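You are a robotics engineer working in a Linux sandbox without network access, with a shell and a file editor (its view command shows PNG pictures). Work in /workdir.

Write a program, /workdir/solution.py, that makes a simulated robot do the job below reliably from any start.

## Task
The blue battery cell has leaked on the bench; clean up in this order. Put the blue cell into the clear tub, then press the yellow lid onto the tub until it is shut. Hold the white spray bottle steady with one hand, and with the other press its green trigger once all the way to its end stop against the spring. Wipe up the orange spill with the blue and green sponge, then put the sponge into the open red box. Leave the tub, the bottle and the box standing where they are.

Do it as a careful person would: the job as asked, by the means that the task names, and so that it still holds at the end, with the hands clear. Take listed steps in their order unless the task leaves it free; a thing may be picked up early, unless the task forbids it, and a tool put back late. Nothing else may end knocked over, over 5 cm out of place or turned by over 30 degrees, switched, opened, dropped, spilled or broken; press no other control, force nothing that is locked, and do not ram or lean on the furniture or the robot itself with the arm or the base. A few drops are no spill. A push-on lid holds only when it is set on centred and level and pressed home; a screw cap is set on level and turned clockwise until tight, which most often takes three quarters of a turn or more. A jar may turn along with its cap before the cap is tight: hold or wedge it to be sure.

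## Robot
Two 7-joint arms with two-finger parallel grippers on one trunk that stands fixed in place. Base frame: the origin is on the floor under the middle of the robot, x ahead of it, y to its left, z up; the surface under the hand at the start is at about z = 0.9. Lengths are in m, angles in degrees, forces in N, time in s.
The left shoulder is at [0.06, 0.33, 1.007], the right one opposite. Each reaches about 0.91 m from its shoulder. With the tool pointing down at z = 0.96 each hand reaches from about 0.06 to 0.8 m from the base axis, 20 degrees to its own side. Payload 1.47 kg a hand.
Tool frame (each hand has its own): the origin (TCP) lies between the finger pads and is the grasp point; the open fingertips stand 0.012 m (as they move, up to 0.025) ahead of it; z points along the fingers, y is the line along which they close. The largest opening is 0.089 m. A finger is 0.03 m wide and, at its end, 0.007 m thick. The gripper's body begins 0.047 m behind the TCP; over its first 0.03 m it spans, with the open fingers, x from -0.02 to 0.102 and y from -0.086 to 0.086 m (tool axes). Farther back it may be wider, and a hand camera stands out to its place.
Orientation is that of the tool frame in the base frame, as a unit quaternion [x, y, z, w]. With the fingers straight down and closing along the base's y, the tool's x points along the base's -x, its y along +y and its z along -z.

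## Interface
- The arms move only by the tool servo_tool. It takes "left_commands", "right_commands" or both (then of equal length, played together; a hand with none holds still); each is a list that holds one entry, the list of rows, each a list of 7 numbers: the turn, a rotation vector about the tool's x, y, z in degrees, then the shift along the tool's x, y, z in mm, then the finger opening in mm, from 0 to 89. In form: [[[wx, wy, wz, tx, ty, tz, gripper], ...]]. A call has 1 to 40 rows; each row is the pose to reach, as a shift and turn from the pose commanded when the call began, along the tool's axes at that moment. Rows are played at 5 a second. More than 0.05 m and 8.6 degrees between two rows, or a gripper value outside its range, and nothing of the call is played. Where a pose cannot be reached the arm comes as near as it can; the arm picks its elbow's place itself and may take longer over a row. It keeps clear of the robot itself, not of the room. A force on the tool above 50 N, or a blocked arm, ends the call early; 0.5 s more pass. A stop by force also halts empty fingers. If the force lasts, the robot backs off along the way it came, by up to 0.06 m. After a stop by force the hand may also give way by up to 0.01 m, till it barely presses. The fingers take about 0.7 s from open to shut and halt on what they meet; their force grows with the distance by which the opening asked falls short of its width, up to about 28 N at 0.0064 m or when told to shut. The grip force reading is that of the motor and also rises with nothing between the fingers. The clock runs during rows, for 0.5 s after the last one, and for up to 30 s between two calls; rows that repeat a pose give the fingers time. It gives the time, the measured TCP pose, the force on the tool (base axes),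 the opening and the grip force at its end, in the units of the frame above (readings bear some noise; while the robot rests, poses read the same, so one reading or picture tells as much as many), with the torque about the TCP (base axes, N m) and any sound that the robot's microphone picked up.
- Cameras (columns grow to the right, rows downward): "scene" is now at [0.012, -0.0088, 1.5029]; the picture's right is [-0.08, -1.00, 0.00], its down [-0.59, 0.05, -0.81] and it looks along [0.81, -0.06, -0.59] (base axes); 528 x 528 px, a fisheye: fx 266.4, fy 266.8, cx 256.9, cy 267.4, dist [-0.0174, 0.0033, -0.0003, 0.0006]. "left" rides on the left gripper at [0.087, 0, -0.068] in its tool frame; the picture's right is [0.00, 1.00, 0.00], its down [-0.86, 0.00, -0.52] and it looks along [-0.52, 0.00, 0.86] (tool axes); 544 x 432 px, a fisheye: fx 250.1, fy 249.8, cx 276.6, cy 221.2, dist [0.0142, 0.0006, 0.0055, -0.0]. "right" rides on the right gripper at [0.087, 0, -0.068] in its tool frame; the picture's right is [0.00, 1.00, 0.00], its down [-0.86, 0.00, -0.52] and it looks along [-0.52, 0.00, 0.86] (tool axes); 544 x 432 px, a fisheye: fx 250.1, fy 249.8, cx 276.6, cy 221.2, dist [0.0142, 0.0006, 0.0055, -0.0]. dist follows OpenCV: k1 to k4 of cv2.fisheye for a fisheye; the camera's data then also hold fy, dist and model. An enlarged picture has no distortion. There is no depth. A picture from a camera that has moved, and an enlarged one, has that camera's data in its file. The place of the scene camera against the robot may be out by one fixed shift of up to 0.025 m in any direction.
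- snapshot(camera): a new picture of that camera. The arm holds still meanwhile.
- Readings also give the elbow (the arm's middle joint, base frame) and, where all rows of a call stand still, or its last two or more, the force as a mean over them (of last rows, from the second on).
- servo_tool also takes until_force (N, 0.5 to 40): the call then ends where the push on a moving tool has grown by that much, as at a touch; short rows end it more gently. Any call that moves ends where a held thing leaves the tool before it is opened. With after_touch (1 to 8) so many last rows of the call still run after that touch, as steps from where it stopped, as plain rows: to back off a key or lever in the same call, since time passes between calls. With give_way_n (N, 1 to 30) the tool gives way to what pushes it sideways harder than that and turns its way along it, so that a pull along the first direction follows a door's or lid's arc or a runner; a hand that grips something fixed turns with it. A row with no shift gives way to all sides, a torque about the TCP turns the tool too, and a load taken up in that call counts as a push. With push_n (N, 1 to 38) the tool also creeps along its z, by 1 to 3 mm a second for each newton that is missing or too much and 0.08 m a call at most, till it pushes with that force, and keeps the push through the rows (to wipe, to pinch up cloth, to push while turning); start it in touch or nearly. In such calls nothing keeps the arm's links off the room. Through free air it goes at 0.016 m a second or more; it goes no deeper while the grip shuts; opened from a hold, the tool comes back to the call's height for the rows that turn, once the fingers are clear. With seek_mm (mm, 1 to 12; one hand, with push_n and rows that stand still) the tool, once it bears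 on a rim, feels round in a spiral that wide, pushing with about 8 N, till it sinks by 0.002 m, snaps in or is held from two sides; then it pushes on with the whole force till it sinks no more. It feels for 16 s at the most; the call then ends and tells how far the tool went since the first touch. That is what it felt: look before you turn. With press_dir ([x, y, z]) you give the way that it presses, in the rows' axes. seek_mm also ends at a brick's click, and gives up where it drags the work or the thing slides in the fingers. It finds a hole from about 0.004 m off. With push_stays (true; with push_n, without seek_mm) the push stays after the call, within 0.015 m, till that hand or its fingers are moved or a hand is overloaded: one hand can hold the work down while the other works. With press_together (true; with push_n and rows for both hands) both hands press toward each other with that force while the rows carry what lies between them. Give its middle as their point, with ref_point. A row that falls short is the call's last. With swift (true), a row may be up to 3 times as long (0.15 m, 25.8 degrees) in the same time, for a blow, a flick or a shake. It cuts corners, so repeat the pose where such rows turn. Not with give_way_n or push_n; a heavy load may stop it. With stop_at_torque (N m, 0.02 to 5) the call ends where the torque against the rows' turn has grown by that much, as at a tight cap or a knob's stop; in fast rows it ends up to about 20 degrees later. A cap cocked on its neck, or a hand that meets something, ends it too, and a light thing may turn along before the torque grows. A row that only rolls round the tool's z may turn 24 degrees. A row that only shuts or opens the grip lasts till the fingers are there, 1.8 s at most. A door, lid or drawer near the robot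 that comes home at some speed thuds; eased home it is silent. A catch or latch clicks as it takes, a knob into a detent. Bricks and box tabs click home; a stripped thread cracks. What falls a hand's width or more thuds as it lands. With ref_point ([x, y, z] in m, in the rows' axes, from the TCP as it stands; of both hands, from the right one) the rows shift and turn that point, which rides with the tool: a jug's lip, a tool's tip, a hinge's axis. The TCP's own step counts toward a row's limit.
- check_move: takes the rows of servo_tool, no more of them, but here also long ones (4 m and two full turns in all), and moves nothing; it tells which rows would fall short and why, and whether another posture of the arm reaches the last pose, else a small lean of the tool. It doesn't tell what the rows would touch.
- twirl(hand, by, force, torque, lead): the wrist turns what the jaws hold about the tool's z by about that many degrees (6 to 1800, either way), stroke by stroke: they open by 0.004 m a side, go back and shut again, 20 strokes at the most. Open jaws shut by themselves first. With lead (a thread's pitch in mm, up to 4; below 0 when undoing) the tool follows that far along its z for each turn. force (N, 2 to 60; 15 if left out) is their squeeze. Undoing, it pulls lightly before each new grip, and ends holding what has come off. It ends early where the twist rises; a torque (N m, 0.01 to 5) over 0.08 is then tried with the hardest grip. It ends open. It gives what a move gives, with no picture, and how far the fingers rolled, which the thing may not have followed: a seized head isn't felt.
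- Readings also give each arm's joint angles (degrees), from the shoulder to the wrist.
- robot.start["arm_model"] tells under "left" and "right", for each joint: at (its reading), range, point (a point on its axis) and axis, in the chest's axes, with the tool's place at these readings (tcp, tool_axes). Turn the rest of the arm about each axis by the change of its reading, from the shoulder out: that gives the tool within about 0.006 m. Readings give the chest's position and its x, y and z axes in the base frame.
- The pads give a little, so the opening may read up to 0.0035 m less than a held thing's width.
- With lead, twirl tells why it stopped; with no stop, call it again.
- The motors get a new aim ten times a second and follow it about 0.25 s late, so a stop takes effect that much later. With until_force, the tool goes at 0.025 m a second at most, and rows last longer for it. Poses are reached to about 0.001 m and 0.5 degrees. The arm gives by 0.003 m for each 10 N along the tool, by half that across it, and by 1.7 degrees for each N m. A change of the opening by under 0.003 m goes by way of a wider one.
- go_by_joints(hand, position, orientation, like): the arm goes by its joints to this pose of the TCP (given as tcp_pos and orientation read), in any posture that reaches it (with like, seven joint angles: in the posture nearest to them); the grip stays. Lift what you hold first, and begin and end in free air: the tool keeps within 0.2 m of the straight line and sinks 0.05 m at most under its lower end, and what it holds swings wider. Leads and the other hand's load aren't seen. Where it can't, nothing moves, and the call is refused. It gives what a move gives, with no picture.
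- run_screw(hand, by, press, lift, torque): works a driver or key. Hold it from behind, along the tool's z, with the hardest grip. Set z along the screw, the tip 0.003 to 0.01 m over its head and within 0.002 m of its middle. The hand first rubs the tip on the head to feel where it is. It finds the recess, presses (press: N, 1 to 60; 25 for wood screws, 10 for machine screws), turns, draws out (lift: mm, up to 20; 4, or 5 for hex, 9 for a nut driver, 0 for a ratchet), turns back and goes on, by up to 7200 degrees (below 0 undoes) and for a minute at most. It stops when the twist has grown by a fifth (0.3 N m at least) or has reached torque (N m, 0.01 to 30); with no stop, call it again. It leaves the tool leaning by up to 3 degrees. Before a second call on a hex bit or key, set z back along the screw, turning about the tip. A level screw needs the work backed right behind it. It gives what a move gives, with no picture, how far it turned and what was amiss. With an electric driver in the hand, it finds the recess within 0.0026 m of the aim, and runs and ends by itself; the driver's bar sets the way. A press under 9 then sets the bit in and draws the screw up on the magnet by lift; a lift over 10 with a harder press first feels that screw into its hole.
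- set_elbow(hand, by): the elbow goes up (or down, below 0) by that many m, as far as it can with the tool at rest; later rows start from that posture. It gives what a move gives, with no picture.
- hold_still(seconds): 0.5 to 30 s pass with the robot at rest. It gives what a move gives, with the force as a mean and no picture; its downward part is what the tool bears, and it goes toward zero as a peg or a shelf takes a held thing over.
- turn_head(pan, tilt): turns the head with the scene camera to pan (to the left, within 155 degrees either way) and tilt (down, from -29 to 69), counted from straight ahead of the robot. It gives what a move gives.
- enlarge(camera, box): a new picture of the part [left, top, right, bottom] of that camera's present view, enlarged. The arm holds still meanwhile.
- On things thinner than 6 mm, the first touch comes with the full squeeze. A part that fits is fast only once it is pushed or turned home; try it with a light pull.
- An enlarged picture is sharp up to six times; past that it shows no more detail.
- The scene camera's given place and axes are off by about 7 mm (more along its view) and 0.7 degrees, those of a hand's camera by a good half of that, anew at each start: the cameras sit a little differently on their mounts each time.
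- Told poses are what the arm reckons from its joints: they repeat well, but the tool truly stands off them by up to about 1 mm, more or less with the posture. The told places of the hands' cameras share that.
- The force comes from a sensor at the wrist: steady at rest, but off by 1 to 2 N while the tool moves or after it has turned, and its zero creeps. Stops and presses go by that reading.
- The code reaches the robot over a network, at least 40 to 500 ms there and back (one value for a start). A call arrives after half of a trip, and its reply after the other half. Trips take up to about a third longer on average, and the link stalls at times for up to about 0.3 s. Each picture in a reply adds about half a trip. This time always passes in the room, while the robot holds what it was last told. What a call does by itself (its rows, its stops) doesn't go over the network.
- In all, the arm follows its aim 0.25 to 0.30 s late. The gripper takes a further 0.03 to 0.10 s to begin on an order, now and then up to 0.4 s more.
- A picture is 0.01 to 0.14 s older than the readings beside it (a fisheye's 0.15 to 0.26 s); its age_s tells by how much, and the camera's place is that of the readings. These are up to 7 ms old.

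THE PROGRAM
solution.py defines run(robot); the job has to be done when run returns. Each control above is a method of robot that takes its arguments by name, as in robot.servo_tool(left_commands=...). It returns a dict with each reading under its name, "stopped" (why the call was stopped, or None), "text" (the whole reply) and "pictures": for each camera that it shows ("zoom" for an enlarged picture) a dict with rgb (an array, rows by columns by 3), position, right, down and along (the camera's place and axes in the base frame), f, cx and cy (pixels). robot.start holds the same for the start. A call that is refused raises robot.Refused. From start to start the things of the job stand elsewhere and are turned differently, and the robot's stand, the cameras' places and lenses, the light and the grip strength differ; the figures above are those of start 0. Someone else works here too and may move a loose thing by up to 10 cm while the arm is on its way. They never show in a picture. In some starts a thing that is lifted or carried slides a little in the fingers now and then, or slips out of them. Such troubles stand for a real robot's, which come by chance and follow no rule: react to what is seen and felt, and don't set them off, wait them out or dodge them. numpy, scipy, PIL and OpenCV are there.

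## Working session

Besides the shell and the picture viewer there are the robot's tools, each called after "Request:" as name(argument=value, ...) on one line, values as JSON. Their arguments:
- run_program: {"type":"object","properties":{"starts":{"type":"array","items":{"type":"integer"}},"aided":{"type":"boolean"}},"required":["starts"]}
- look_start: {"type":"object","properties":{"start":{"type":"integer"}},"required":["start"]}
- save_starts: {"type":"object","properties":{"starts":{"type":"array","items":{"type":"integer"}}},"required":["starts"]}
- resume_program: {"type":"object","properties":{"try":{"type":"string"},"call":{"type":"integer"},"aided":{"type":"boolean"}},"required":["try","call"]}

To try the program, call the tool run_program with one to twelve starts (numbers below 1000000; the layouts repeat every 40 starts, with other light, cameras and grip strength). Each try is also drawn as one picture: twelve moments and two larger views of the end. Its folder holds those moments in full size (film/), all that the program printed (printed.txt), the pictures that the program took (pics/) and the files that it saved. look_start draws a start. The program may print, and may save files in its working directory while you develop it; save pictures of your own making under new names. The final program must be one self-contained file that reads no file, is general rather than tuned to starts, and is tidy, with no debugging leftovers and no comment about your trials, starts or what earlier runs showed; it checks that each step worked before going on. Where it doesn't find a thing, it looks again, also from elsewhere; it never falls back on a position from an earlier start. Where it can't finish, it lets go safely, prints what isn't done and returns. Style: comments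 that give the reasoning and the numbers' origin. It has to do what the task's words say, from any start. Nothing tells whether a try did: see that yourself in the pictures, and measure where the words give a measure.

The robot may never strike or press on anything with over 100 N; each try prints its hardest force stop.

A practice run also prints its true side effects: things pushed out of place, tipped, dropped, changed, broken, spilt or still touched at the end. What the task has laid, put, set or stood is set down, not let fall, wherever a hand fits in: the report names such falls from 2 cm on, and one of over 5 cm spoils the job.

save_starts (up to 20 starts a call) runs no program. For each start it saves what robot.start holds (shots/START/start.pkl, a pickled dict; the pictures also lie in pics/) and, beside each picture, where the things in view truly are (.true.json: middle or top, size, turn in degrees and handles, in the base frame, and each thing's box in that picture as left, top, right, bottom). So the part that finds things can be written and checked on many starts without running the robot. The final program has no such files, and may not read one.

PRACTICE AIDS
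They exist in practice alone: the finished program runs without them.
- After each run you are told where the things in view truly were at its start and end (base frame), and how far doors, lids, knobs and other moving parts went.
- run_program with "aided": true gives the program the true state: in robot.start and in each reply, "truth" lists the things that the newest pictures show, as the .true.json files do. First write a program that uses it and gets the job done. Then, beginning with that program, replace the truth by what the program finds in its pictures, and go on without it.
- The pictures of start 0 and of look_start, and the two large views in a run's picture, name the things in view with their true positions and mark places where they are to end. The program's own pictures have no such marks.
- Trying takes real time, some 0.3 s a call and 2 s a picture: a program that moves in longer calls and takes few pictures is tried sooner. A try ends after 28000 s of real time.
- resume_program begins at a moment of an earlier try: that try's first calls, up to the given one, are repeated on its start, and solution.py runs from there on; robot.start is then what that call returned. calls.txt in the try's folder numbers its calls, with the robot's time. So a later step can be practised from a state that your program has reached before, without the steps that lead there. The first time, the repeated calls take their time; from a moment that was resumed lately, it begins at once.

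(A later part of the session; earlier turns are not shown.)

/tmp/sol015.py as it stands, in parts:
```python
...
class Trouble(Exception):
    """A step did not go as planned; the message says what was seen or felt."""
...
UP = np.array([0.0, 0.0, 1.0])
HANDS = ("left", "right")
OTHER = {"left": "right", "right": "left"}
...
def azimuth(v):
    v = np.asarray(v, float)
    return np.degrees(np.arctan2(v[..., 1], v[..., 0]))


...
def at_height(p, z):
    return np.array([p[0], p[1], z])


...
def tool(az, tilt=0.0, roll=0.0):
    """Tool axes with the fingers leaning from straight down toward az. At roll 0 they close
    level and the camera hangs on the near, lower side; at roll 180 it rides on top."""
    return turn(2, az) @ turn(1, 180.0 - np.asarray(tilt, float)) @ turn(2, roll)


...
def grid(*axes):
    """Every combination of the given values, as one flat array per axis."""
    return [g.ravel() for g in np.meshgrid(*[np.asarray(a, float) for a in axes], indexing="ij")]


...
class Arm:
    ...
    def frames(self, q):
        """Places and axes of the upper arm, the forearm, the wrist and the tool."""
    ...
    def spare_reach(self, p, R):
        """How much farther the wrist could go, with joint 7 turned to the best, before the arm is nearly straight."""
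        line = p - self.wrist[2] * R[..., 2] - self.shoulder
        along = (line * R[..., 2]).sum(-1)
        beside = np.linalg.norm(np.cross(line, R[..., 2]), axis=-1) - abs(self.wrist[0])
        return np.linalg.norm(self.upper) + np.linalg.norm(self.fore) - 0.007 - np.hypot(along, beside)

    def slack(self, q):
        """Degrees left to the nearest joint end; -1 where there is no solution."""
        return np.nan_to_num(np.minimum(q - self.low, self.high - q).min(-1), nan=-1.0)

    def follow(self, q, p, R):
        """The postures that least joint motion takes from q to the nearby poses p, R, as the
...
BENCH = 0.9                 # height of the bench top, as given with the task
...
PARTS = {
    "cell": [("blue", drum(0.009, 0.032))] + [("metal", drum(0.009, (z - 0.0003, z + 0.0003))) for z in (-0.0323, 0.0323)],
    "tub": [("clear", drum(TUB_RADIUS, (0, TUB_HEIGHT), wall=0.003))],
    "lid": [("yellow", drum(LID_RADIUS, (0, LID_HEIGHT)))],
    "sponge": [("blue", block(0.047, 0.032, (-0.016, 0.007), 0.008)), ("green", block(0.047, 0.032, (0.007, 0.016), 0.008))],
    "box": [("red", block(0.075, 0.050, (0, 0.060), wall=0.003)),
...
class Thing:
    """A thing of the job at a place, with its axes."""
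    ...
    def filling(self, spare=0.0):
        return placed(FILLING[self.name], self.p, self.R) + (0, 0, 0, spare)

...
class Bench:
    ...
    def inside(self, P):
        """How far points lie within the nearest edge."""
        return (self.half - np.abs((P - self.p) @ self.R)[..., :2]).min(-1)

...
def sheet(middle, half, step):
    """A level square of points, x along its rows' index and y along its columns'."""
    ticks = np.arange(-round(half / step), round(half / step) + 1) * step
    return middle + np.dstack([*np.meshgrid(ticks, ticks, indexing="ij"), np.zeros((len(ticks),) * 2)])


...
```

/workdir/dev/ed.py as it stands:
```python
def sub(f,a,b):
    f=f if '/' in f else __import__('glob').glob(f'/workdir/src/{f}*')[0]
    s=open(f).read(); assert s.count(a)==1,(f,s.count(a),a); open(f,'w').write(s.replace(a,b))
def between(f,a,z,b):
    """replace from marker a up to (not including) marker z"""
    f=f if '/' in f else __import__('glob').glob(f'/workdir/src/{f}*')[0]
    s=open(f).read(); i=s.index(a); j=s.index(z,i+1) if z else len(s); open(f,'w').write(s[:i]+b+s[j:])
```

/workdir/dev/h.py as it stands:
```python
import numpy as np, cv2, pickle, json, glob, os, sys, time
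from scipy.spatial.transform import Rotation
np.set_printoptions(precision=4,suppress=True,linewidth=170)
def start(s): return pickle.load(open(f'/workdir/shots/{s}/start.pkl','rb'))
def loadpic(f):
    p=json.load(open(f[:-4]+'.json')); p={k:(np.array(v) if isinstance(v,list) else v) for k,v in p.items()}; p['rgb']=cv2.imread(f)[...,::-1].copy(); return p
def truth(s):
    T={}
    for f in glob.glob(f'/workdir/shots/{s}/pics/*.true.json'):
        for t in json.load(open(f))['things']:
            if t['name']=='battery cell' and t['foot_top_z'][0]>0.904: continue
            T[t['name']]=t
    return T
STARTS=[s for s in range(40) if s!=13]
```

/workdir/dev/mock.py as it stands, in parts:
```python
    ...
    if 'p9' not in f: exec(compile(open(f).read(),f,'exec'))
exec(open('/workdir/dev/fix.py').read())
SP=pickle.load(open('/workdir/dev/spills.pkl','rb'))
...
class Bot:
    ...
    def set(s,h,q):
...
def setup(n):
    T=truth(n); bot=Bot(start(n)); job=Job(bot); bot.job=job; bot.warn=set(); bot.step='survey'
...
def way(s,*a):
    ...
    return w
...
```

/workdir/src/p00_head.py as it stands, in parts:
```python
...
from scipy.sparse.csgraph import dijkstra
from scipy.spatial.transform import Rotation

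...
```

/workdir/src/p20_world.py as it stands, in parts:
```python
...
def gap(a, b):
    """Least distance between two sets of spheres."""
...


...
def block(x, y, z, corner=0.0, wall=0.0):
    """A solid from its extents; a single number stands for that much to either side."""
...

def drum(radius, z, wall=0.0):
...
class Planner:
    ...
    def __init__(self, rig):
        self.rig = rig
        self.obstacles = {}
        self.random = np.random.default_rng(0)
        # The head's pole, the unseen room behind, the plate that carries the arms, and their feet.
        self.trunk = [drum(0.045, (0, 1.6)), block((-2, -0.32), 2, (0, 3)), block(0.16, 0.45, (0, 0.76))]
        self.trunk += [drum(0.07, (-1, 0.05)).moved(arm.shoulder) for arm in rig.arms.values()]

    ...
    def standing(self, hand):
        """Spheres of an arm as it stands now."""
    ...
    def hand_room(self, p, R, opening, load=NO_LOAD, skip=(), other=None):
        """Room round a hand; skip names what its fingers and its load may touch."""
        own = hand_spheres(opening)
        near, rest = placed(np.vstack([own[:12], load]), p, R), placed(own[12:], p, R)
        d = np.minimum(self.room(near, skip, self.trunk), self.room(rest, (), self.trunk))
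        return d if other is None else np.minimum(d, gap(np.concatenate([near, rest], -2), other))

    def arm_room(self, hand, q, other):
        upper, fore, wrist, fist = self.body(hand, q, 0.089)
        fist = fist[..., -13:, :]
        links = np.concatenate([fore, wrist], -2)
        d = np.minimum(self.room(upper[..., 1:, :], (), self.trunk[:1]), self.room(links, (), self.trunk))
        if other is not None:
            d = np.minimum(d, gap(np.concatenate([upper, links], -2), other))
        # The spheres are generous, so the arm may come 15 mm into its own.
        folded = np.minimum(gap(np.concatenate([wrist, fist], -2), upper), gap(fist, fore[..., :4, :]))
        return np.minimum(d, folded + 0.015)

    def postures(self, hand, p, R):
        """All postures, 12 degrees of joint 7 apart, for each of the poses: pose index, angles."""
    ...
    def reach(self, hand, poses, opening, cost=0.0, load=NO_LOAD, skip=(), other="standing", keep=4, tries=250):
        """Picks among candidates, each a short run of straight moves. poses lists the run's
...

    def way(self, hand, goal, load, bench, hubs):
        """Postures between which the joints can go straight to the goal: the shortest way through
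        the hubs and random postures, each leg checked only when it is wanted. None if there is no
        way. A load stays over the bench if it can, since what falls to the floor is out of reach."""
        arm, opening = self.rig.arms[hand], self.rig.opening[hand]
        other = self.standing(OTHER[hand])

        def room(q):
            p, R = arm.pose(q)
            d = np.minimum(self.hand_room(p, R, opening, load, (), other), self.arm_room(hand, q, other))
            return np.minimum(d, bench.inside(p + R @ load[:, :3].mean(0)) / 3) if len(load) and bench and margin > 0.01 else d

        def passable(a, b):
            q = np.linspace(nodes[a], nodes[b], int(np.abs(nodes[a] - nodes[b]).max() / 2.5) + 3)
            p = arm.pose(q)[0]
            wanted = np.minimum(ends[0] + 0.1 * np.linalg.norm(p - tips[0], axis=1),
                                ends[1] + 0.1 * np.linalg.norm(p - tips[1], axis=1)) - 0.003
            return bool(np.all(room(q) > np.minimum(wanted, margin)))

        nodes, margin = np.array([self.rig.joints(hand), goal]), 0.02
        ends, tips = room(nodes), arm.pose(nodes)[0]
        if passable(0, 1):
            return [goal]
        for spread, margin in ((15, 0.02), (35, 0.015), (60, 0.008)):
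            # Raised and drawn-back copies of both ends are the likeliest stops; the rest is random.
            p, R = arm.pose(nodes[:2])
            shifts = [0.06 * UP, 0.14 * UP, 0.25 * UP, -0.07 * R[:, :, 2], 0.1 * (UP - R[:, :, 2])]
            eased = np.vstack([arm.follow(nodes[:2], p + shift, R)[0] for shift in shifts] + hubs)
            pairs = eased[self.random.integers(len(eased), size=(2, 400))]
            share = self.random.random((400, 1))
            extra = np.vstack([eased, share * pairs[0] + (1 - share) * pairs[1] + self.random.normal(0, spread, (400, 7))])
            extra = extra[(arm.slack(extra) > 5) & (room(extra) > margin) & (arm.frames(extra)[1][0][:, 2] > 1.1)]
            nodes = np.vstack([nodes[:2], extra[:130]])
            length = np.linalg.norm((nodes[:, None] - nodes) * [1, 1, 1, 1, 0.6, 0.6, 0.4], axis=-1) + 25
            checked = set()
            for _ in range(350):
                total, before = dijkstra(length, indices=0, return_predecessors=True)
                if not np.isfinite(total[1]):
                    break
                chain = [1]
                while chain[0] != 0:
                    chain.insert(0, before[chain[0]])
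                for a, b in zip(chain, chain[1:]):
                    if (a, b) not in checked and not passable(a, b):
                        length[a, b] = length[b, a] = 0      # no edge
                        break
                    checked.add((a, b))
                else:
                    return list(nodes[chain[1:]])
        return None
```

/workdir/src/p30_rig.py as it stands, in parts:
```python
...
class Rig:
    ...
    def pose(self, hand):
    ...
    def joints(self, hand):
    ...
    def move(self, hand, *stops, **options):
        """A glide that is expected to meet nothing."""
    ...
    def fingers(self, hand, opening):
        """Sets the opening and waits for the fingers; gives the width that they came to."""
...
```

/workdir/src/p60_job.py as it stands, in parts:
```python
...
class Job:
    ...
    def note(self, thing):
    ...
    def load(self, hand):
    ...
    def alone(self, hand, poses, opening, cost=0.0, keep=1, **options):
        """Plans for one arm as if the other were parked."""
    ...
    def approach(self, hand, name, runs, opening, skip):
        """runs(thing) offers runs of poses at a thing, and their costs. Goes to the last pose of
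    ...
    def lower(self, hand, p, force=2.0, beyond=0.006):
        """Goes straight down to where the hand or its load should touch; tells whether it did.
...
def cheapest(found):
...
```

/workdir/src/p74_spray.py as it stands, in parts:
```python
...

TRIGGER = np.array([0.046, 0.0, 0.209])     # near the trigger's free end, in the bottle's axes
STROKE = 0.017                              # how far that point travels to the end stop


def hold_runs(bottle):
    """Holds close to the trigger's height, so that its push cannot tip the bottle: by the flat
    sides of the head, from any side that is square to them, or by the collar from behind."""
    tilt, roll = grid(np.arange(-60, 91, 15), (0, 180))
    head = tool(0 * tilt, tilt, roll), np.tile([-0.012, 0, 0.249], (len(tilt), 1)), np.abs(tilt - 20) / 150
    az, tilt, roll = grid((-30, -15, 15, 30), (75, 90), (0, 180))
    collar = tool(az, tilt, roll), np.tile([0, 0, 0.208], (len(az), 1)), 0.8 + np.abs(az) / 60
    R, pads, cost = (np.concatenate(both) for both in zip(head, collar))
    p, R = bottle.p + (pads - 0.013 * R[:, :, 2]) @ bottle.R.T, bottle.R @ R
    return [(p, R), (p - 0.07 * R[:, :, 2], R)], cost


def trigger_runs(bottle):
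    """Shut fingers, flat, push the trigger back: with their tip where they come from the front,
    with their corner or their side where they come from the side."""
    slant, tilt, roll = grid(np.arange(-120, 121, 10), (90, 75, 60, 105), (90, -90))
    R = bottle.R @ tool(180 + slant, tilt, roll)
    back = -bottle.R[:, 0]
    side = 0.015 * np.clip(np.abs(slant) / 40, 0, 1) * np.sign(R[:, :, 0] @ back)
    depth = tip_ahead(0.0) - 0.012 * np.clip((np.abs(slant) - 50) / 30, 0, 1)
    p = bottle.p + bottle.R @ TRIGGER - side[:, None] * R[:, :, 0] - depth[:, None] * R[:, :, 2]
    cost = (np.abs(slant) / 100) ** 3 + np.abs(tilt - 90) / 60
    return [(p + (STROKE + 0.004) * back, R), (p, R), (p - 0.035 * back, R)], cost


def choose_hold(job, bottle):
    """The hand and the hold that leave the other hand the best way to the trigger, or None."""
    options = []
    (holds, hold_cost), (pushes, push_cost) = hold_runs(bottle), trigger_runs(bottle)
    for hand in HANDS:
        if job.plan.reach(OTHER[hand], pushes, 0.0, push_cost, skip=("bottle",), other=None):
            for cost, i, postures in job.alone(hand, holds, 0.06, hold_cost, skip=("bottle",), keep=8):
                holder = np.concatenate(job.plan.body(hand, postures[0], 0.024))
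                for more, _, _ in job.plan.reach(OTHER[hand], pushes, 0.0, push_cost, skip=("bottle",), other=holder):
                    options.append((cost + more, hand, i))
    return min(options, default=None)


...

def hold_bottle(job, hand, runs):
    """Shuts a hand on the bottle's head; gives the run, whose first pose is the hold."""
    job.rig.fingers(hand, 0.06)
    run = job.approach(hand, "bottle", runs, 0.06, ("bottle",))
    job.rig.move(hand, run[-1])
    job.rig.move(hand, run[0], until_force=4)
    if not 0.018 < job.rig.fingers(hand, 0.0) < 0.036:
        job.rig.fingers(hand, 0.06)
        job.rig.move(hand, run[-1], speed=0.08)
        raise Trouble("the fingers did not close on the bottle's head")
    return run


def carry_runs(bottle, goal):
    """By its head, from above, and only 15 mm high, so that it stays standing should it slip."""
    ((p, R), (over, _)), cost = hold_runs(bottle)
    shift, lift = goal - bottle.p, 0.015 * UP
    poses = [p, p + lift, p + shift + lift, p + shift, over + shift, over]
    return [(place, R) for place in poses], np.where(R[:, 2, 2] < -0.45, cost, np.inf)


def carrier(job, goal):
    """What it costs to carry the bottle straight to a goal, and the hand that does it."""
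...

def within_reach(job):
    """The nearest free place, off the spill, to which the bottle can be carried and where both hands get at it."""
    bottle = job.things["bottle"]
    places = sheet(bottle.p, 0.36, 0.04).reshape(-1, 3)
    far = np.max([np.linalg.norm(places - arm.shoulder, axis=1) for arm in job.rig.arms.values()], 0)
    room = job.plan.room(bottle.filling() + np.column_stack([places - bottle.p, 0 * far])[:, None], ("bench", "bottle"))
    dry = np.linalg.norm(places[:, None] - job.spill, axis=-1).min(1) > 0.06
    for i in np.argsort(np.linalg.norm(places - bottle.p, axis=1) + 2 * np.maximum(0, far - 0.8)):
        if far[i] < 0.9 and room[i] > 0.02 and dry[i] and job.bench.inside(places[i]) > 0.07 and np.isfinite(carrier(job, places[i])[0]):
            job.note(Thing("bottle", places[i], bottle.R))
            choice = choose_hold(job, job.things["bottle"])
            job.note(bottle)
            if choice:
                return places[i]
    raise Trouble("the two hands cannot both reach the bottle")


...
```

```bash
cd /workdir/dev; export OMP_NUM_THREADS=1 OPENBLAS_NUM_THREADS=1; cp ../src/p20_world.py /tmp/p20_old.py; cat > /tmp/e.py <<'E'
import sys; sys.path.insert(0,'/workdir/dev')
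from ed import *
between('p20','    def way(self, hand, goal, load, bench, hubs):',None,'''    def way(self, hand, goal, load, bench, hubs):
        """Postures between which the joints can go straight to the goal; None if there is no way.
        A load stays over the bench if it can, since what falls to the floor is out of reach."""
        arm, opening = self.rig.arms[hand], self.rig.opening[hand]
        other, ends = self.standing(OTHER[hand]), np.array([self.rig.joints(hand), goal])
        tips, axes = arm.pose(ends)

        def room(q):
            p, R = arm.pose(q)
            d = np.minimum(self.hand_room(p, R, opening, load, (), other), self.arm_room(hand, q, other))
            return np.minimum(d, bench.inside(p + R @ load[:, :3].mean(0)) / 3) if len(load) and bench and margin > 0.01 else d

        def free(q):      # near the ends there need be no more room than the ends have
            wanted = (room(ends) + 0.1 * np.linalg.norm(arm.pose(q)[0][..., None, :] - tips, axis=-1)).min(-1) - 0.003
            return (room(q) > np.minimum(wanted, margin)) & (arm.slack(q) > min(5, *arm.slack(ends) - 1))

        margin = 0.02
        if shortest(ends, free):
            return [goal]
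        # Raised and drawn-back copies of both ends are the likeliest stops; the rest is random.
        shifts = [0.06 * UP, 0.14 * UP, 0.25 * UP, -0.07 * axes[:, :, 2], 0.1 * (UP - axes[:, :, 2])]
        eased = np.vstack([arm.follow(ends, tips + shift, axes)[0] for shift in shifts] + hubs)

        def scatter(count, spread):
            pairs, share = eased[self.random.integers(len(eased), size=(2, count))], self.random.random((count, 1))
            q = np.vstack([eased, share * pairs[0] + (1 - share) * pairs[1] + self.random.normal(0, spread, (count, 7))])
            return q[(arm.slack(q) > 5) & (arm.frames(q)[1][0][:, 2] > 1.1)]      # with the elbow well up

        for spread, margin in ((15, 0.02), (35, 0.015)):
            stops = scatter(400, spread)
            found = shortest(np.vstack([ends, stops[room(stops) > margin][:130]]), free)
            if found:
                return found
        margin = 0.008
        return shortest(np.vstack([ends, *thread(ends, free, lambda: scatter(80, 50), self.random)]), free)


def joint_distance(a, b):
    """Between all postures of a and of b; the joints near the hand count for less."""
    return cdist(*(q * [1, 1, 1, 1, 0.6, 0.6, 0.4] for q in (a, b)))


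def shortest(nodes, free):
    """The shortest chain of postures from the first node to the second; a leg is checked only when it is wanted."""
    length, checked = joint_distance(nodes, nodes) + 25, set()
    for _ in range(350 if len(nodes) > 40 else len(nodes) ** 2):
        total, before = dijkstra(length, indices=0, return_predecessors=True)
        if not np.isfinite(total[1]):
            break
        chain = [1]
        while chain[0] != 0:
            chain.insert(0, before[chain[0]])
        for a, b in zip(chain, chain[1:]):
            if (a, b) not in checked and not free(np.linspace(nodes[a], nodes[b], int(np.abs(nodes[a] - nodes[b]).max() / 2.5) + 3)).all():
                length[a, b] = length[b, a] = 0      # no edge
                break
            checked.add((a, b))
        else:
            return list(nodes[chain[1:]])
    return None


def thread(ends, free, aims, random):
    """For tight places: two trees grow from the ends, toward the aims, toward each other and at random,
    in legs of up to 30 degrees. Gives the postures on the way along which they meet, if they do."""
    trees, parents = [ends[:1], ends[1:]], [[-1], [-1]]
    for turn_ in range(120):
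        own, far = turn_ % 2, 1 - turn_ % 2
        near = trees[own][random.integers(len(trees[own]), size=30)] + random.normal(0, 15, (30, 7))
        goals = np.vstack([aims(), near, trees[far][joint_distance(trees[far], trees[own]).min(1).argsort()[:10]]])
        stems = joint_distance(goals, trees[own]).argmin(1)
        legs = goals - trees[own][stems]
        share = np.minimum(1, 30 / (np.abs(legs).max(1, keepdims=True) + 1e-9))
        line = trees[own][stems] + np.linspace(0, 1, 13)[1:, None, None] * share * legs
        length = free(line).cumprod(0).sum(0)
        grown = np.nonzero(length > 1)[0]
        trees[own] = np.vstack([trees[own], line[length[grown] - 1, grown]])
        parents[own] += list(stems[grown])
        distance = joint_distance(*trees)
        if distance.min() < 1e-6:
            chain = []
            for tree, parent, i in zip(trees, parents, np.unravel_index(distance.argmin(), distance.shape)):
                while i > 0:
                    chain.append(tree[i])
                    i = parent[i]
            return chain[1:]
    return []
''')
sub('p00','from scipy.spatial.transform','from scipy.spatial.distance import cdist\nfrom scipy.spatial.transform')
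E
python3 /tmp/e.py; cat > w2.py <<'E'
from mock import *
for n in sys.argv[1:]:
  for c in pickle.load(open(f'/tmp/noway{n}.pkl','rb')):
    bot,job=setup(c['n']); bot.info=[]
    for k in PARTS: job.plan.obstacles.pop(k,None)
    for k,(p,R) in c['things'].items(): job.note(Thing(k,p,R))
    job.rig.state=c['st']; job.rig.opening=c['opening']
    t=time.time(); w=job.plan.way(c['hand'],c['goal'],c['load'],job.bench,c['hubs'])
    print(n,f'{time.time()-t:.1f}s',None if w is None else len(w),flush=True)
    if w: print(np.array([[*q.round(),*job.rig.arms[c['hand']].pose(q)[0].round(2),job.rig.arms[c['hand']].frames(q)[1][0][2].round(2)] for q in w]))
E
(python3 w2.py 28 > /tmp/a.txt 2>&1 &); python3 w2.py 21; cat /tmp/a.txt
```

```text
21 11.0s 6
[[  40.     41.    121.    147.    -27.    142.    112.      0.05   -0.2     1.03    1.25]
 [  41.     45.    123.    126.    -31.    132.     93.     -0.04   -0.14    1.04    1.24]
 [  41.     11.    102.     88.     -8.    143.     42.     -0.1    -0.14    1.18    1.3 ]
 [  65.    -32.     38.     52.    -13.     79.    -47.     -0.14   -0.11    1.63    1.28]
 [  56.    -42.     19.     50.    -14.     87.    -20.      0.01   -0.23    1.66    1.26]
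 [ -20.     35.     38.     91.   -110.     71.     26.      0.78   -0.39    1.04    1.22]]
21 7.6s 4
[[ 100.      5.     33.    115.     -8.    122.      2.     -0.07   -0.13    1.01    1.3 ]
 [  91.    -32.     35.     74.      7.    128.    -17.     -0.16   -0.22    1.32    1.28]
 [  81.    -44.      7.     58.    -14.    114.    -32.      0.09   -0.25    1.52    1.26]
 [ -38.     35.     54.    100.   -122.     64.     26.      0.78   -0.4     1.04    1.23]]
21 5.3s 5
[[  94.    -13.     62.    143.    -35.    127.     14.      0.01   -0.17    1.06    1.3 ]
 [  80.    -23.     44.    127.    -37.    134.    -29.      0.07   -0.16    1.16    1.29]
 [  94.    -36.     30.    125.    -67.    136.    -40.      0.12   -0.18    1.31    1.27]
 [  83.    -36.      3.     72.    -64.     87.    -66.      0.27   -0.2     1.61    1.28]
 [  19.     25.    -19.     98.   -102.     39.     36.      0.78   -0.4     1.04    1.25]]
21 6.3s 5
[[ 26.   -16.   106.   139.   -31.   165.    94.    -0.    -0.23   1.19   1.28]
 [ 26.   -40.    74.    92.    23.   136.    -5.    -0.16  -0.13   1.12   1.24]
 [ 41.   -43.    26.    82.    -5.   141.   -65.     0.03  -0.22   1.31   1.25]
 [ 23.   -24.    10.    76.     4.    82.    56.     0.36  -0.09   1.45   1.3 ]
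 [-44.    36.    26.    85.    78.    53.   155.     0.78  -0.47   1.04   1.22]]
28 10.9s 5
[[  53.    -38.      4.     78.    -20.    135.    -99.      0.17    0.27    1.35    1.27]
 [  73.    -32.     34.     82.    -13.    127.    -71.     -0.03    0.13    1.31    1.28]
 [  60.    -24.     64.    120.      5.     81.    -78.     -0.16    0.02    1.01    1.28]
 [  43.    -15.     92.    150.    -16.     80.    -95.      0.02    0.14    0.85    1.29]
 [  30.    -14.    101.    163.    -46.     88.   -110.      0.16    0.13    0.91    1.29]]
28 2.3s 3
[[ -84.     10.   -102.    159.    -41.     97.   -122.     -0.01    0.14    0.93    1.3 ]
 [  -4.    -18.    -75.    135.    -37.     83.   -141.      0.01    0.64    0.89    1.29]
 [  46.     13.    -15.    114.    -71.     90.   -143.      0.57    0.29    1.04    1.28]]
28 2.3s 4
[[ -91.     21.    -98.    154.    -30.     90.   -110.     -0.03    0.15    0.93    1.28]
 [ -84.     12.    -88.    156.    -28.     93.   -114.     -0.05    0.2     0.9     1.29]
 [  11.     10.    -27.    111.    -61.     85.   -130.      0.45    0.65    1.05    1.29]
 [  29.     22.      3.    101.    -69.    102.   -142.      0.57    0.29    1.04    1.26]]
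```

```bash
cd /workdir; ls runs | tail -30; ls runs/015_start1 runs/015_start1/film
```

```text
013_start5
013_start6
013_start7
013_start8
014_start1
014_start10
014_start2
014_start3
014_start4
014_start5
014_start7
014_start9
015_start1
015_start10
015_start17
015_start25
015_start3
015_start36
015_start4
015_start5
016_start1
016_start11
016_start12
016_start14
016_start2
016_start3
016_start5
016_start9
017_start1
017_start9
runs/015_start1:
calls.txt
film
film.png
log.txt
pics
printed.txt
shots.pkl
solution.py

runs/015_start1/film:
00_0s.png
01_27s.png
02_45s.png
03_85s.png
04_110s.png
05_130s.png
06_167s.png
07_197s.png
08_245s.png
09_319s.png
10_388s.png
11_469s.png
```

View /workdir/runs/015_start1/film.png

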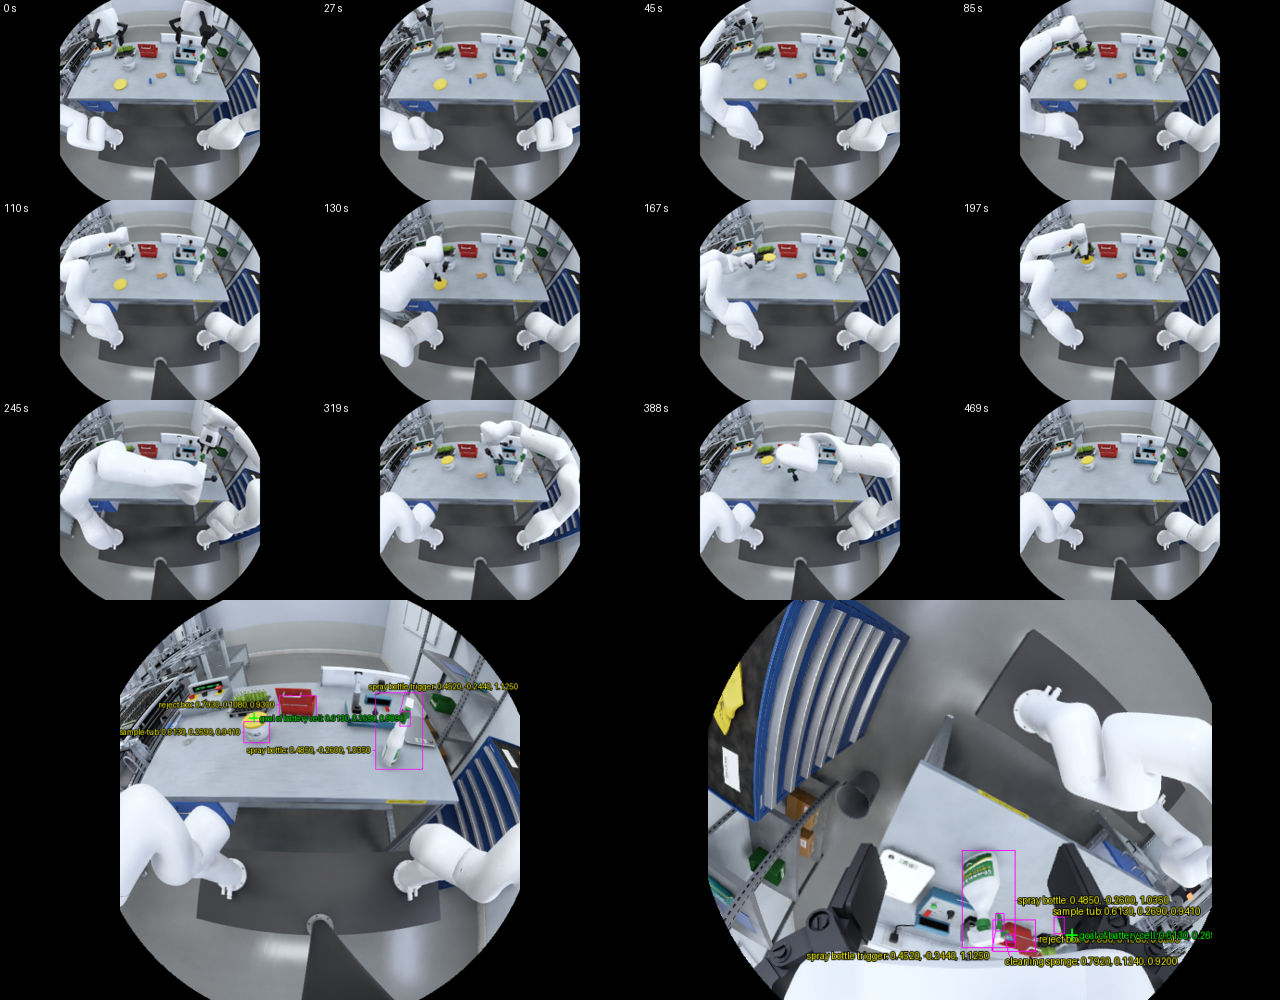

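```bash
cd /workdir/dev; export OMP_NUM_THREADS=1 OPENBLAS_NUM_THREADS=1; cat > /tmp/e.py <<'E'
import sys; sys.path.insert(0,'/workdir/dev')
from ed import *
sub('p20','''        # The head's pole, the unseen room behind, the plate that carries the arms, and their feet.
        self.trunk = [drum(0.045, (0, 1.6)), block((-2, -0.32), 2, (0, 3)), block(0.16, 0.45, (0, 0.76))]''',
'''        # The head and its pole, the unseen room behind, the plate that carries the arms, and their feet.
        self.trunk = [drum(0.07, (1.43, 1.6)), drum(0.045, (0, 1.6)), block((-2, -0.32), 2, (0, 3)), block(0.16, 0.45, (0, 0.76))]''')
sub('p20','self.trunk[:1]','self.trunk[:2]')
sub('p20','''        def free(q):      # near the ends there need be no more room than the ends have
            wanted = (room(ends) + 0.1 * np.linalg.norm(arm.pose(q)[0][..., None, :] - tips, axis=-1)).min(-1) - 0.003
            return (room(q) > np.minimum(wanted, margin)) & (arm.slack(q) > min(5, *arm.slack(ends) - 1))

        margin = 0.02
''','''        def free(q):      # near the ends there need be no more room than the ends have
            p = arm.pose(q)[0]
            wanted = (end_room + 0.1 * np.linalg.norm(p[..., None, :] - tips, axis=-1)).min(-1) - 0.003
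            return (room(q) > np.minimum(wanted, margin)) & (arm.slack(q) > min(5, *arm.slack(ends) - 1)) & (p[..., 0] > -0.05)

        margin = 0.02
        end_room = room(ends)
''')
E
python3 /tmp/e.py; (python3 w2.py 28 > /tmp/a.txt 2>&1 &); python3 w2.py 21; cat /tmp/a.txt
```

```text
21 4.8s 7
[[  85.    -18.     45.    157.    -33.    132.     26.      0.13   -0.24    1.07    1.3 ]
 [  94.    -36.     33.    138.    -63.    128.    -14.      0.12   -0.14    1.24    1.27]
 [  81.    -43.     27.    120.    -52.    135.    -34.      0.14   -0.23    1.29    1.25]
 [  90.    -52.     33.    110.    -73.     97.    -58.      0.04   -0.16    1.49    1.22]
 [  82.    -34.     10.     72.    -64.     95.    -71.      0.23   -0.17    1.59    1.28]
 [  52.    -25.      9.     69.    -83.    115.    -64.      0.3    -0.35    1.57    1.29]
 [ -20.     35.     38.     91.   -110.     71.     26.      0.78   -0.39    1.04    1.22]]
21 6.7s 5
[[  85.      6.     71.    141.    -25.    139.     11.      0.02   -0.2     1.05    1.3 ]
 [  43.    -45.     50.     81.    -26.    136.    -85.     -0.02   -0.19    1.34    1.24]
 [  38.    -43.     36.     67.    -23.    142.    -80.      0.02   -0.24    1.38    1.25]
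 [  43.    -23.     15.     72.    -87.    111.    -61.      0.3    -0.32    1.58    1.3 ]
 [ -38.     35.     54.    100.   -122.     64.     26.      0.78   -0.4     1.04    1.23]]
21 4.3s 6
[[  94.    -13.     62.    143.    -35.    127.     14.      0.01   -0.17    1.06    1.3 ]
 [  80.    -23.     44.    127.    -37.    134.    -29.      0.07   -0.16    1.16    1.29]
 [  94.    -36.     30.    125.    -67.    136.    -40.      0.12   -0.18    1.31    1.27]
 [  83.    -42.     21.     87.    -77.    128.    -66.      0.18   -0.29    1.49    1.26]
 [  26.     -2.    -12.     71.    -88.     67.      6.      0.59   -0.4     1.55    1.3 ]
 [  19.     25.    -19.     98.   -102.     39.     36.      0.78   -0.4     1.04    1.25]]
21 5.6s 4
[[ 51.   -19.    77.   167.   -67.   107.    32.     0.18  -0.1    1.05   1.29]
 [ 26.   -40.    68.   173.   -60.   113.    54.     0.25  -0.3    1.13   1.24]
 [-33.   -39.    23.   135.   -70.    56.   110.     0.43  -0.53   1.25   1.26]
 [-44.    36.    26.    85.    78.    53.   155.     0.78  -0.47   1.04   1.22]]
28 6.6s 4
[[  81.    -65.     18.    117.    -21.    111.   -105.      0.09    0.21    1.27    1.18]
 [  70.    -34.     49.    130.      3.    109.   -125.     -0.04    0.16    1.02    1.27]
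 [  43.    -15.     92.    150.    -16.     80.    -95.      0.02    0.14    0.85    1.29]
 [  30.    -14.    101.    163.    -46.     88.   -110.      0.16    0.13    0.91    1.29]]
28 2.4s 5
[[ -91.     53.   -143.    158.    -42.     96.   -123.      0.14    0.13    1.09    1.22]
 [ -31.     64.   -153.    135.    -58.    109.   -140.     -0.      0.19    1.3     1.18]
 [ -16.     64.   -124.    117.    -88.    103.   -144.     -0.01    0.51    1.49    1.16]
 [  36.     16.    -45.     88.    -86.     80.   -148.      0.6     0.58    1.31    1.28]
 [  46.     13.    -15.    114.    -71.     90.   -143.      0.57    0.29    1.04    1.28]]
28 4.4s 5
[[ -92.     59.   -129.    162.    -35.     87.   -107.      0.1     0.12    1.06    1.19]
 [ -55.     66.   -138.    117.    -49.    130.   -128.      0.03    0.33    1.32    1.16]
 [  19.     42.    -89.     88.    -13.    130.   -156.      0.22    0.59    1.15    1.22]
 [  11.     10.    -27.    111.    -61.     85.   -130.      0.45    0.65    1.05    1.29]
 [  29.     22.      3.    101.    -69.    102.   -142.      0.57    0.29    1.04    1.26]]
```

```bash
cd /workdir/dev; export OMP_NUM_THREADS=1 OPENBLAS_NUM_THREADS=1; (python3 mock.py 21 28 > /tmp/m1.txt 2>&1 &); cat > w3.py <<'E'
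from mock import *
n=int(sys.argv[1]); bot,job=setup(n); bot.info=[]
job.plan.obstacles.pop('lid'); job.plan.obstacles.pop('cell')
for k,t in job.things.items(): print(k,t.p,azimuth(t.R[:,0]).round())
print('spill',job.spill.mean(0),job.spill.min(0),job.spill.max(0), 'bench',job.bench.p,job.bench.R[:,0])
bottle=job.things['bottle']
poses,cost=hold_runs(bottle)
for h in HANDS:
    f=job.alone(h,poses,0.06,cost,skip=('bottle',),keep=30)
    print(h,'holds',sorted({(int(i),round(float(poses[0][1][i,2,2]),2)) for c,i,_ in f}))
    p,c=trigger_runs(bottle)
    f=job.alone(h,p,0.0,c,skip=('bottle',),keep=30)
    print(h,'push',len(f))
for y in np.arange(0.4,-0.11,-0.05):
    row=[]
    for x in np.arange(0.5,0.9,0.05):
        g=np.array([x,y,BENCH]); room=job.plan.room(bottle.filling()+np.append(g-bottle.p,0),('bench','bottle'))
        if room<0.01: row.append(' .'); continue
        c=np.isfinite(carrier(job,g)[0])
        job.note(Thing('bottle',g,bottle.R)); ch=choose_hold(job,job.things['bottle']); job.note(bottle)
        row.append(('c' if c else '-')+('H' if ch else '-'))
    print(f'{y:5.2f}',*row,flush=True)
E
python3 w3.py 0
```

```text
cell [0.779 0.027 0.932] 0.0
tub [ 0.669 -0.295  0.9  ] 0.0
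lid [ 0.88 -0.2   0.9 ] 0.0
sponge [0.704 0.212 0.916] -5.0
box [0.345 0.112 0.9  ] -113.0
bottle [0.8203 0.2656 0.9   ] 81.0
spill [0.7965 0.1063 0.9   ] [0.768 0.072 0.9  ] [0.822 0.141 0.9  ] bench [ 0.6  -0.05  0.9 ] [-1.  0.  0.]
left holds [(22, -0.26), (23, -0.26)]
left push 30
right holds []
right push 0
 0.40  .  .  .  .  .  . -- --
 0.35  .  .  .  . -- -- -- --
 0.30  .  .  .  .  .  . -- --
 0.25  .  .  .  .  .  . -- --
 0.20  .  .  .  .  .  . -H --
 0.15  .  .  .  .  .  . -H --
 0.10 -H -H -H -H -H -H -H -H
 0.05 -H -H -H -H -H -H -H -H
 0.00 -H -H -H -H -H -H -H -H
-0.05 -H -H -H -H -H -H -H -H
-0.10  .  . -H -H -H -H -H -H
```

View /workdir/start0/pics/000_scene.png

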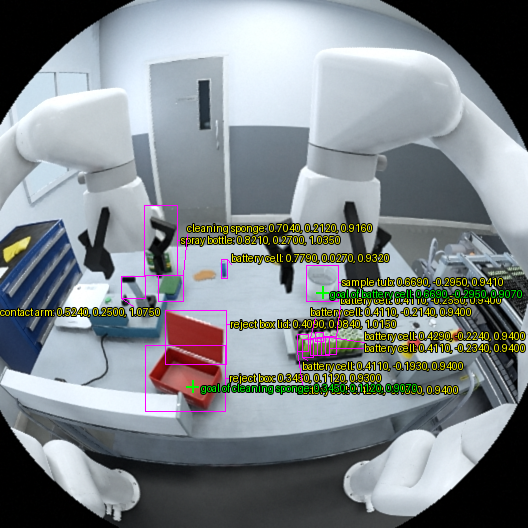

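```bash
cd /workdir/dev; export OMP_NUM_THREADS=1 OPENBLAS_NUM_THREADS=1; cat > /tmp/e.py <<'E'
import sys; sys.path.insert(0,'/workdir/dev')
from ed import *
sub('p74','''    """By its head, from above, and only 15 mm high, so that it stays standing should it slip."""''','''    """It hangs from its head or collar, and only 15 mm high, so that it stays standing should it slip."""''')
sub('p74','''for place in poses], np.where(R[:, 2, 2] < -0.45, cost, np.inf)''','''for place in poses], cost''')
sub('p74','''    places = sheet(bottle.p, 0.36, 0.04).reshape(-1, 3)
''','''    places = sheet(bottle.p, 0.36, 0.03).reshape(-1, 3)
''')
sub('p74','''    room = job.plan.room(bottle.filling() + np.column_stack([places - bottle.p, 0 * far])[:, None], ("bench", "bottle"))
    dry = np.linalg.norm(places[:, None] - job.spill, axis=-1).min(1) > 0.06
''','''    there = bottle.filling() + np.column_stack([places - bottle.p, 0 * far])[:, None]
    room = job.plan.room(there, ("bench", "bottle"))
    dry = gap(there, np.column_stack([job.spill + 0.03 * UP, 0 * job.spill[:, 0]])) > 0.005
''')
sub('p74','if far[i] < 0.9 and','if far[i] < 0.93 and')
E
python3 /tmp/e.py; STEPS=spray python3 mock.py 0; cat /tmp/m1.txt
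```

```text
0 [spray: the two hands cannot both reach the bottle] null 3 rows 44  7s
21 85 dragr[ 0.65 -0.13] dragr[ 0.53 -0.07] Vl[ 0.17 -0.15] pr 448 249 239 r>a90 z1.10 148 sink 19 rest 19 beyond -8 null 46 rows 1169  76s
```

```bash
cd /workdir/dev; export OMP_NUM_THREADS=1 OPENBLAS_NUM_THREADS=1; cat > w4.py <<'E'
from mock import *
n=int(sys.argv[1]); bot,job=setup(n); bot.info=[]
job.plan.obstacles.pop('lid'); job.plan.obstacles.pop('cell')
bottle=job.things['bottle']
arm=job.rig.arms['left']
poses,cost=hold_runs(bottle)
for i in range(22,30): print(i,[arm.spare_reach(p[i],R[i]).round(3) for p,R in poses],[job.plan.hand_room(p[i],R[i],0.06,skip=('bottle',)).round(3) for p,R in poses])
az,tilt,roll=grid(np.arange(-90,91,15),(60,75,90),(0,180))
R=bottle.R@tool(az,tilt,roll); p=bottle.p+0.205*UP-0.013*R[:,:,2]
for i in range(len(az)):
    s=arm.spare_reach(p[i]+0.015*UP,R[i])
    if s>-0.01: print(az[i],tilt[i],roll[i],s.round(3),job.plan.hand_room(p[i],R[i],0.046,skip=('bottle',)).round(3),job.plan.hand_room(p[i],R[i],0.046).round(3),cheapest(job.alone('left',[(p[i]+0.015*UP,R[i]),(p[i],R[i]),(p[i]-0.07*R[i,:,2],R[i])],0.046,skip=('bottle',))))
E
python3 w4.py 0
```

```text
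22 [np.float64(0.039), np.float64(0.05)] [np.float64(0.003), np.float64(0.052)]
23 [np.float64(0.039), np.float64(0.05)] [np.float64(0.003), np.float64(0.05)]
24 [np.float64(0.054), np.float64(0.07)] [np.float64(0.009), np.float64(0.06)]
25 [np.float64(0.054), np.float64(0.07)] [np.float64(0.009), np.float64(0.06)]
26 [np.float64(-0.022), np.float64(-0.031)] [np.float64(0.01), np.float64(0.054)]
27 [np.float64(-0.022), np.float64(-0.031)] [np.float64(0.01), np.float64(0.054)]
28 [np.float64(-0.01), np.float64(-0.015)] [np.float64(0.013), np.float64(0.06)]
29 [np.float64(-0.01), np.float64(-0.015)] [np.float64(0.013), np.float64(0.06)]
-90.0 60.0 0.0 0.111 0.007 -0.001 1.4130612102766413
-90.0 60.0 180.0 0.111 0.007 -0.001 1.5575177978128731
-90.0 75.0 0.0 0.138 0.001 0.001 inf
-90.0 75.0 180.0 0.138 0.001 0.001 inf
-90.0 90.0 0.0 0.138 -0.011 -0.011 inf
-90.0 90.0 180.0 0.138 -0.011 -0.011 inf
-75.0 60.0 0.0 0.108 -0.002 -0.002 inf
-75.0 60.0 180.0 0.108 -0.002 -0.002 inf
-75.0 75.0 0.0 0.136 -0.004 -0.004 inf
-75.0 75.0 180.0 0.136 -0.004 -0.004 inf
-75.0 90.0 0.0 0.141 -0.019 -0.019 inf
-75.0 90.0 180.0 0.141 -0.019 -0.019 inf
-60.0 60.0 0.0 0.09 -0.007 -0.007 inf
-60.0 60.0 180.0 0.09 -0.007 -0.007 inf
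-60.0 75.0 0.0 0.12 -0.002 -0.002 inf
-60.0 75.0 180.0 0.12 -0.002 -0.002 inf
-60.0 90.0 0.0 0.134 0.003 0.003 inf
-60.0 90.0 180.0 0.134 0.003 0.003 inf
-45.0 60.0 0.0 0.057 -0.006 -0.006 inf
-45.0 60.0 180.0 0.057 -0.006 -0.006 inf
-45.0 75.0 0.0 0.087 -0.001 -0.001 inf
-45.0 75.0 180.0 0.087 -0.001 -0.001 inf
-45.0 90.0 0.0 0.103 0.008 0.007 inf
-45.0 90.0 180.0 0.103 0.008 0.007 inf
-30.0 60.0 0.0 0.011 -0.005 -0.005 inf
-30.0 60.0 180.0 0.011 -0.005 -0.005 inf
-30.0 75.0 0.0 0.036 -0.002 -0.002 inf
-30.0 75.0 180.0 0.036 -0.002 -0.002 inf
-30.0 90.0 0.0 0.052 0.007 0.007 2.512534780225658
-30.0 90.0 180.0 0.052 0.007 0.007 2.7582861594105963
```

```bash
cd /workdir/dev; export OMP_NUM_THREADS=1 OPENBLAS_NUM_THREADS=1; cat > /tmp/e.py <<'E'
import sys; sys.path.insert(0,'/workdir/dev')
from ed import *
sub('p20','''        """Room round a hand; skip names what its fingers and its load may touch."""''','''        """Room round a hand. skip names what its fingers and its load may touch or, if it holds
        the word "carried", what goes along with the hand and so does not count at all."""''')
sub('p20','self.room(rest, (), self.trunk))','self.room(rest, skip if "carried" in skip else (), self.trunk))')
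between('p74','TRIGGER =','def trigger_runs','''TRIGGER = np.array([0.046, 0.0, 0.209])     # near the trigger's free end, in the bottle's axes
STROKE = 0.017                              # how far that point travels to the end stop
AJAR = 0.05                                 # clears the collar, and leaves a finger room behind the trigger


def hold_runs(bottle, sideways=False):
    """Holds close to the trigger's height, so that its push cannot tip the bottle: by the flat
    sides of the head, from any side that is square to them, or by the collar from behind. A hold
    on the collar from the side blocks the trigger, but does for carrying."""
    tilt, roll = grid(np.arange(-60, 91, 15), (0, 180))
    head = tool(0 * tilt, tilt, roll), np.tile([-0.012, 0, 0.249], (len(tilt), 1)), np.abs(tilt - 20) / 150
    az, tilt, roll = grid((-30, -15, 15, 30) + (-90, 90) * sideways, (60, 75, 90), (0, 180))
    collar = tool(az, tilt, roll), np.where(np.abs(az) < 90, 0.208, 0.201)[:, None] * UP, 0.8 + np.abs(az) / 60
    R, pads, cost = (np.concatenate(both) for both in zip(head, collar))
    p, R = bottle.p + (pads - 0.013 * R[:, :, 2]) @ bottle.R.T, bottle.R @ R
    return [(p, R), (p - 0.07 * R[:, :, 2], R)], cost


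''')
between('p74','def hold_bottle','def within_reach','''def hold_bottle(job, hand, runs, skip=("bottle",)):
    """Shuts a hand on the bottle's head; gives the run, whose first pose is the hold."""
    job.rig.fingers(hand, AJAR)
    run = job.approach(hand, "bottle", runs, AJAR, skip)
    job.rig.move(hand, run[-1])
    job.rig.move(hand, run[0], until_force=4)
    if not 0.018 < job.rig.fingers(hand, 0.0) < 0.036:
        job.rig.fingers(hand, AJAR)
        job.rig.move(hand, run[-1], speed=0.08)
        raise Trouble("the fingers did not close on the bottle's head")
    return run


def carry_runs(job, bottle, goal):
    """It hangs only 15 mm high, so that it stays standing should it slip."""
    ((p, R), (over, _)), cost = hold_runs(bottle, True)
    shift, lift = goal - bottle.p, 0.015 * UP
    poses = [p, p + lift, p + shift + lift, p + shift, over + shift, over]
    return [(place, R) for place in poses], np.where(job.plan.hand_room(p, R, AJAR, skip=("bottle",)) > 0.002, cost, np.inf)


def carrier(job, goal):
    """What it costs to carry the bottle straight to a goal, and the hand that does it."""
    bottle = job.things["bottle"]
    room = job.plan.room(bottle.filling() + np.linspace(0, 1, 12)[:, None, None] * np.append(goal - bottle.p, 0), ("bench", "bottle"))
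    poses, cost = carry_runs(job, bottle, goal)
    cost = cost + (0 if room.min() > min(room[0], room[-1], 0.013) - 0.003 else np.inf)
    return min((cheapest(job.alone(hand, poses, AJAR, cost, skip=("bottle", "carried"))), hand) for hand in HANDS)


def carry_bottle(job, goal):
    hand = carrier(job, goal)[1]
    _, lifted, hanging, (down, _), away, _ = hold_bottle(job, hand, lambda bottle: carry_runs(job, bottle, goal), ("bottle", "carried"))
    try:
        job.rig.move(hand, lifted, hanging, speed=0.05)
        job.lower(hand, down, force=6)      # it weighs 8 N
    finally:
        job.rig.fingers(hand, AJAR)
        job.note(Thing("bottle", job.things["bottle"].p + at_height(job.rig.pose(hand)[0] - lifted[0], 0), job.things["bottle"].R))
    job.rig.move(hand, away, speed=0.08)


''')
sub('p74','job.alone(hand, holds, 0.06,','job.alone(hand, holds, AJAR,')
sub('p74','''            job.rig.fingers(hand, 0.06)
            job.rig.glide''','''            job.rig.fingers(hand, AJAR)
            job.rig.glide''')
E
python3 /tmp/e.py; grep -n "0\.06" ../src/p74*; STEPS=spray python3 mock.py 0; cat /tmp/m1.txt
```

```text
0 carry[0.85 0.03] carry[0.82 0.27] [spray: the left hand finds no way to the bottle] null 12 rows 416  9s
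21 85 dragr[ 0.65 -0.13] dragr[ 0.53 -0.07] Vl[ 0.17 -0.15] pr 448 249 239 r>a90 z1.10 148 sink 19 rest 19 beyond -8 null 46 rows 1169  76s
28 64 Vl[0.26 0.13] pl 226 195 dragr[ 0.51 -0.24] 220 r>a90 z1.02 178 sink 8 rest 36 beyond -5 null 37 rows 883  74s
```

```bash
cd /workdir/dev; export OMP_NUM_THREADS=1 OPENBLAS_NUM_THREADS=1; cat > w4.py <<'E'
from mock import *
n=int(sys.argv[1]); bot,job=setup(n); bot.info=[]
job.plan.obstacles.pop('lid'); job.plan.obstacles.pop('cell')
bottle=job.things['bottle']
def show(goal):
    poses,cost=carry_runs(job,job.things['bottle'],goal)
    for h in HANDS:
        f=job.alone(h,poses,AJAR,cost,skip=('bottle','carried'),keep=10)
        print(h,[(round(c,2),int(i)) for c,i,_ in f])
    print(carrier(job,goal))
for g in ([0.82,0.206,0.9],[0.79,0.206,0.9],[0.85,0.206,0.9],[0.85,0.176,0.9],[0.85,0.026,0.9]):
    g=np.array(g); print('--',g); job.note(bottle); show(g); job.note(Thing('bottle',g,bottle.R)); show(bottle.p); print(choose_hold(job,job.things['bottle']))
E
python3 w4.py 0
```

```text
-- [0.82  0.206 0.9  ]
left []
right []
(inf, 'left')
left []
right []
(inf, 'left')
None
-- [0.79  0.206 0.9  ]
left []
right []
(inf, 'left')
left []
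right []
(inf, 'left')
(np.float64(4.331816196458413), 'right', np.int64(27))
-- [0.85  0.206 0.9  ]
left []
right []
(inf, 'left')
left []
right []
(inf, 'left')
None
-- [0.85  0.176 0.9  ]
left []
right []
(inf, 'left')
left []
right []
(inf, 'left')
None
-- [0.85  0.026 0.9  ]
left [(np.float64(3.91), 46), (np.float64(4.06), 47)]
right []
(np.float64(3.910811265472277), 'left')
left []
right []
(inf, 'left')
(np.float64(4.557999067889451), 'right', np.int64(27))
```

```bash
cd /workdir/dev; export OMP_NUM_THREADS=1 OPENBLAS_NUM_THREADS=1; cat > w4.py <<'E'
from mock import *
n=int(sys.argv[1]); bot,job=setup(n); bot.info=[]
job.plan.obstacles.pop('lid'); job.plan.obstacles.pop('cell')
bottle=job.things['bottle']; arm=job.rig.arms['left']
poses,cost=carry_runs(job,bottle,np.array([0.79,0.206,0.9]))
for i in range(22,len(cost)):
    sp=[arm.spare_reach(p[i],R[i]).round(3) for p,R in poses]
    if min(sp)<-0.005: continue
    best=[]
    for p,R in poses:
        _,q=job.plan.postures('left',p[i][None],R[i][None]); best.append(job.plan.arm_room('left',q,None).max(initial=-1).round(3))
    print(i,cost[i].round(2),job.plan.hand_room(poses[0][0][i],poses[0][1][i],AJAR,skip=('bottle',)).round(4),np.array([job.plan.hand_room(p[i],R[i],AJAR,skip=('bottle','carried')).round(3) for p,R in poses]),np.array(best))
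E
python3 w4.py 0
```

```text
22 inf -0.0037 [0.052 0.067 0.059 0.052 0.079 0.071] [0.035 0.036 0.038 0.037 0.048 0.05 ]
23 inf -0.0037 [0.051 0.066 0.057 0.051 0.077 0.069] [0.035 0.036 0.038 0.037 0.048 0.05 ]
24 inf -0.0015 [0.063 0.056 0.057 0.063 0.051 0.051] [0.031 0.037 0.039 0.031 0.041 0.048]
25 inf -0.0015 [0.061 0.054 0.056 0.061 0.065 0.058] [0.031 0.037 0.039 0.031 0.041 0.048]
26 1.3 0.006 [0.059 0.057 0.057 0.068 0.075 0.067] [-0.004  0.008  0.012  0.     0.005  0.001]
27 1.3 0.006 [0.08  0.055 0.055 0.08  0.074 0.08 ] [-0.004  0.008  0.012  0.     0.005  0.001]
46 2.3 0.0082 [ 0.042  0.054  0.038  0.024 -0.01   0.024] [0.034 0.033 0.049 0.034 0.063 0.074]
47 2.3 0.0082 [0.042 0.054 0.038 0.024 0.014 0.036] [0.034 0.033 0.049 0.034 0.063 0.074]
48 inf -0.0007 [-0.001  0.007 -0.013 -0.027 -0.02  -0.008] [-0.019 -0.006 -0.014 -0.029 -0.008  0.002]
49 inf -0.0007 [-0.001  0.007 -0.013 -0.027 -0.02  -0.008] [-0.019 -0.006 -0.014 -0.029 -0.008  0.002]
50 inf -0.0111 [-0.011 -0.011 -0.048 -0.048 -0.075 -0.022] [-0.036 -0.036 -0.082 -0.09  -0.039 -0.025]
51 inf -0.0111 [-0.011 -0.011 -0.048 -0.048 -0.075 -0.022] [-0.036 -0.036 -0.082 -0.09  -0.039 -0.025]
```

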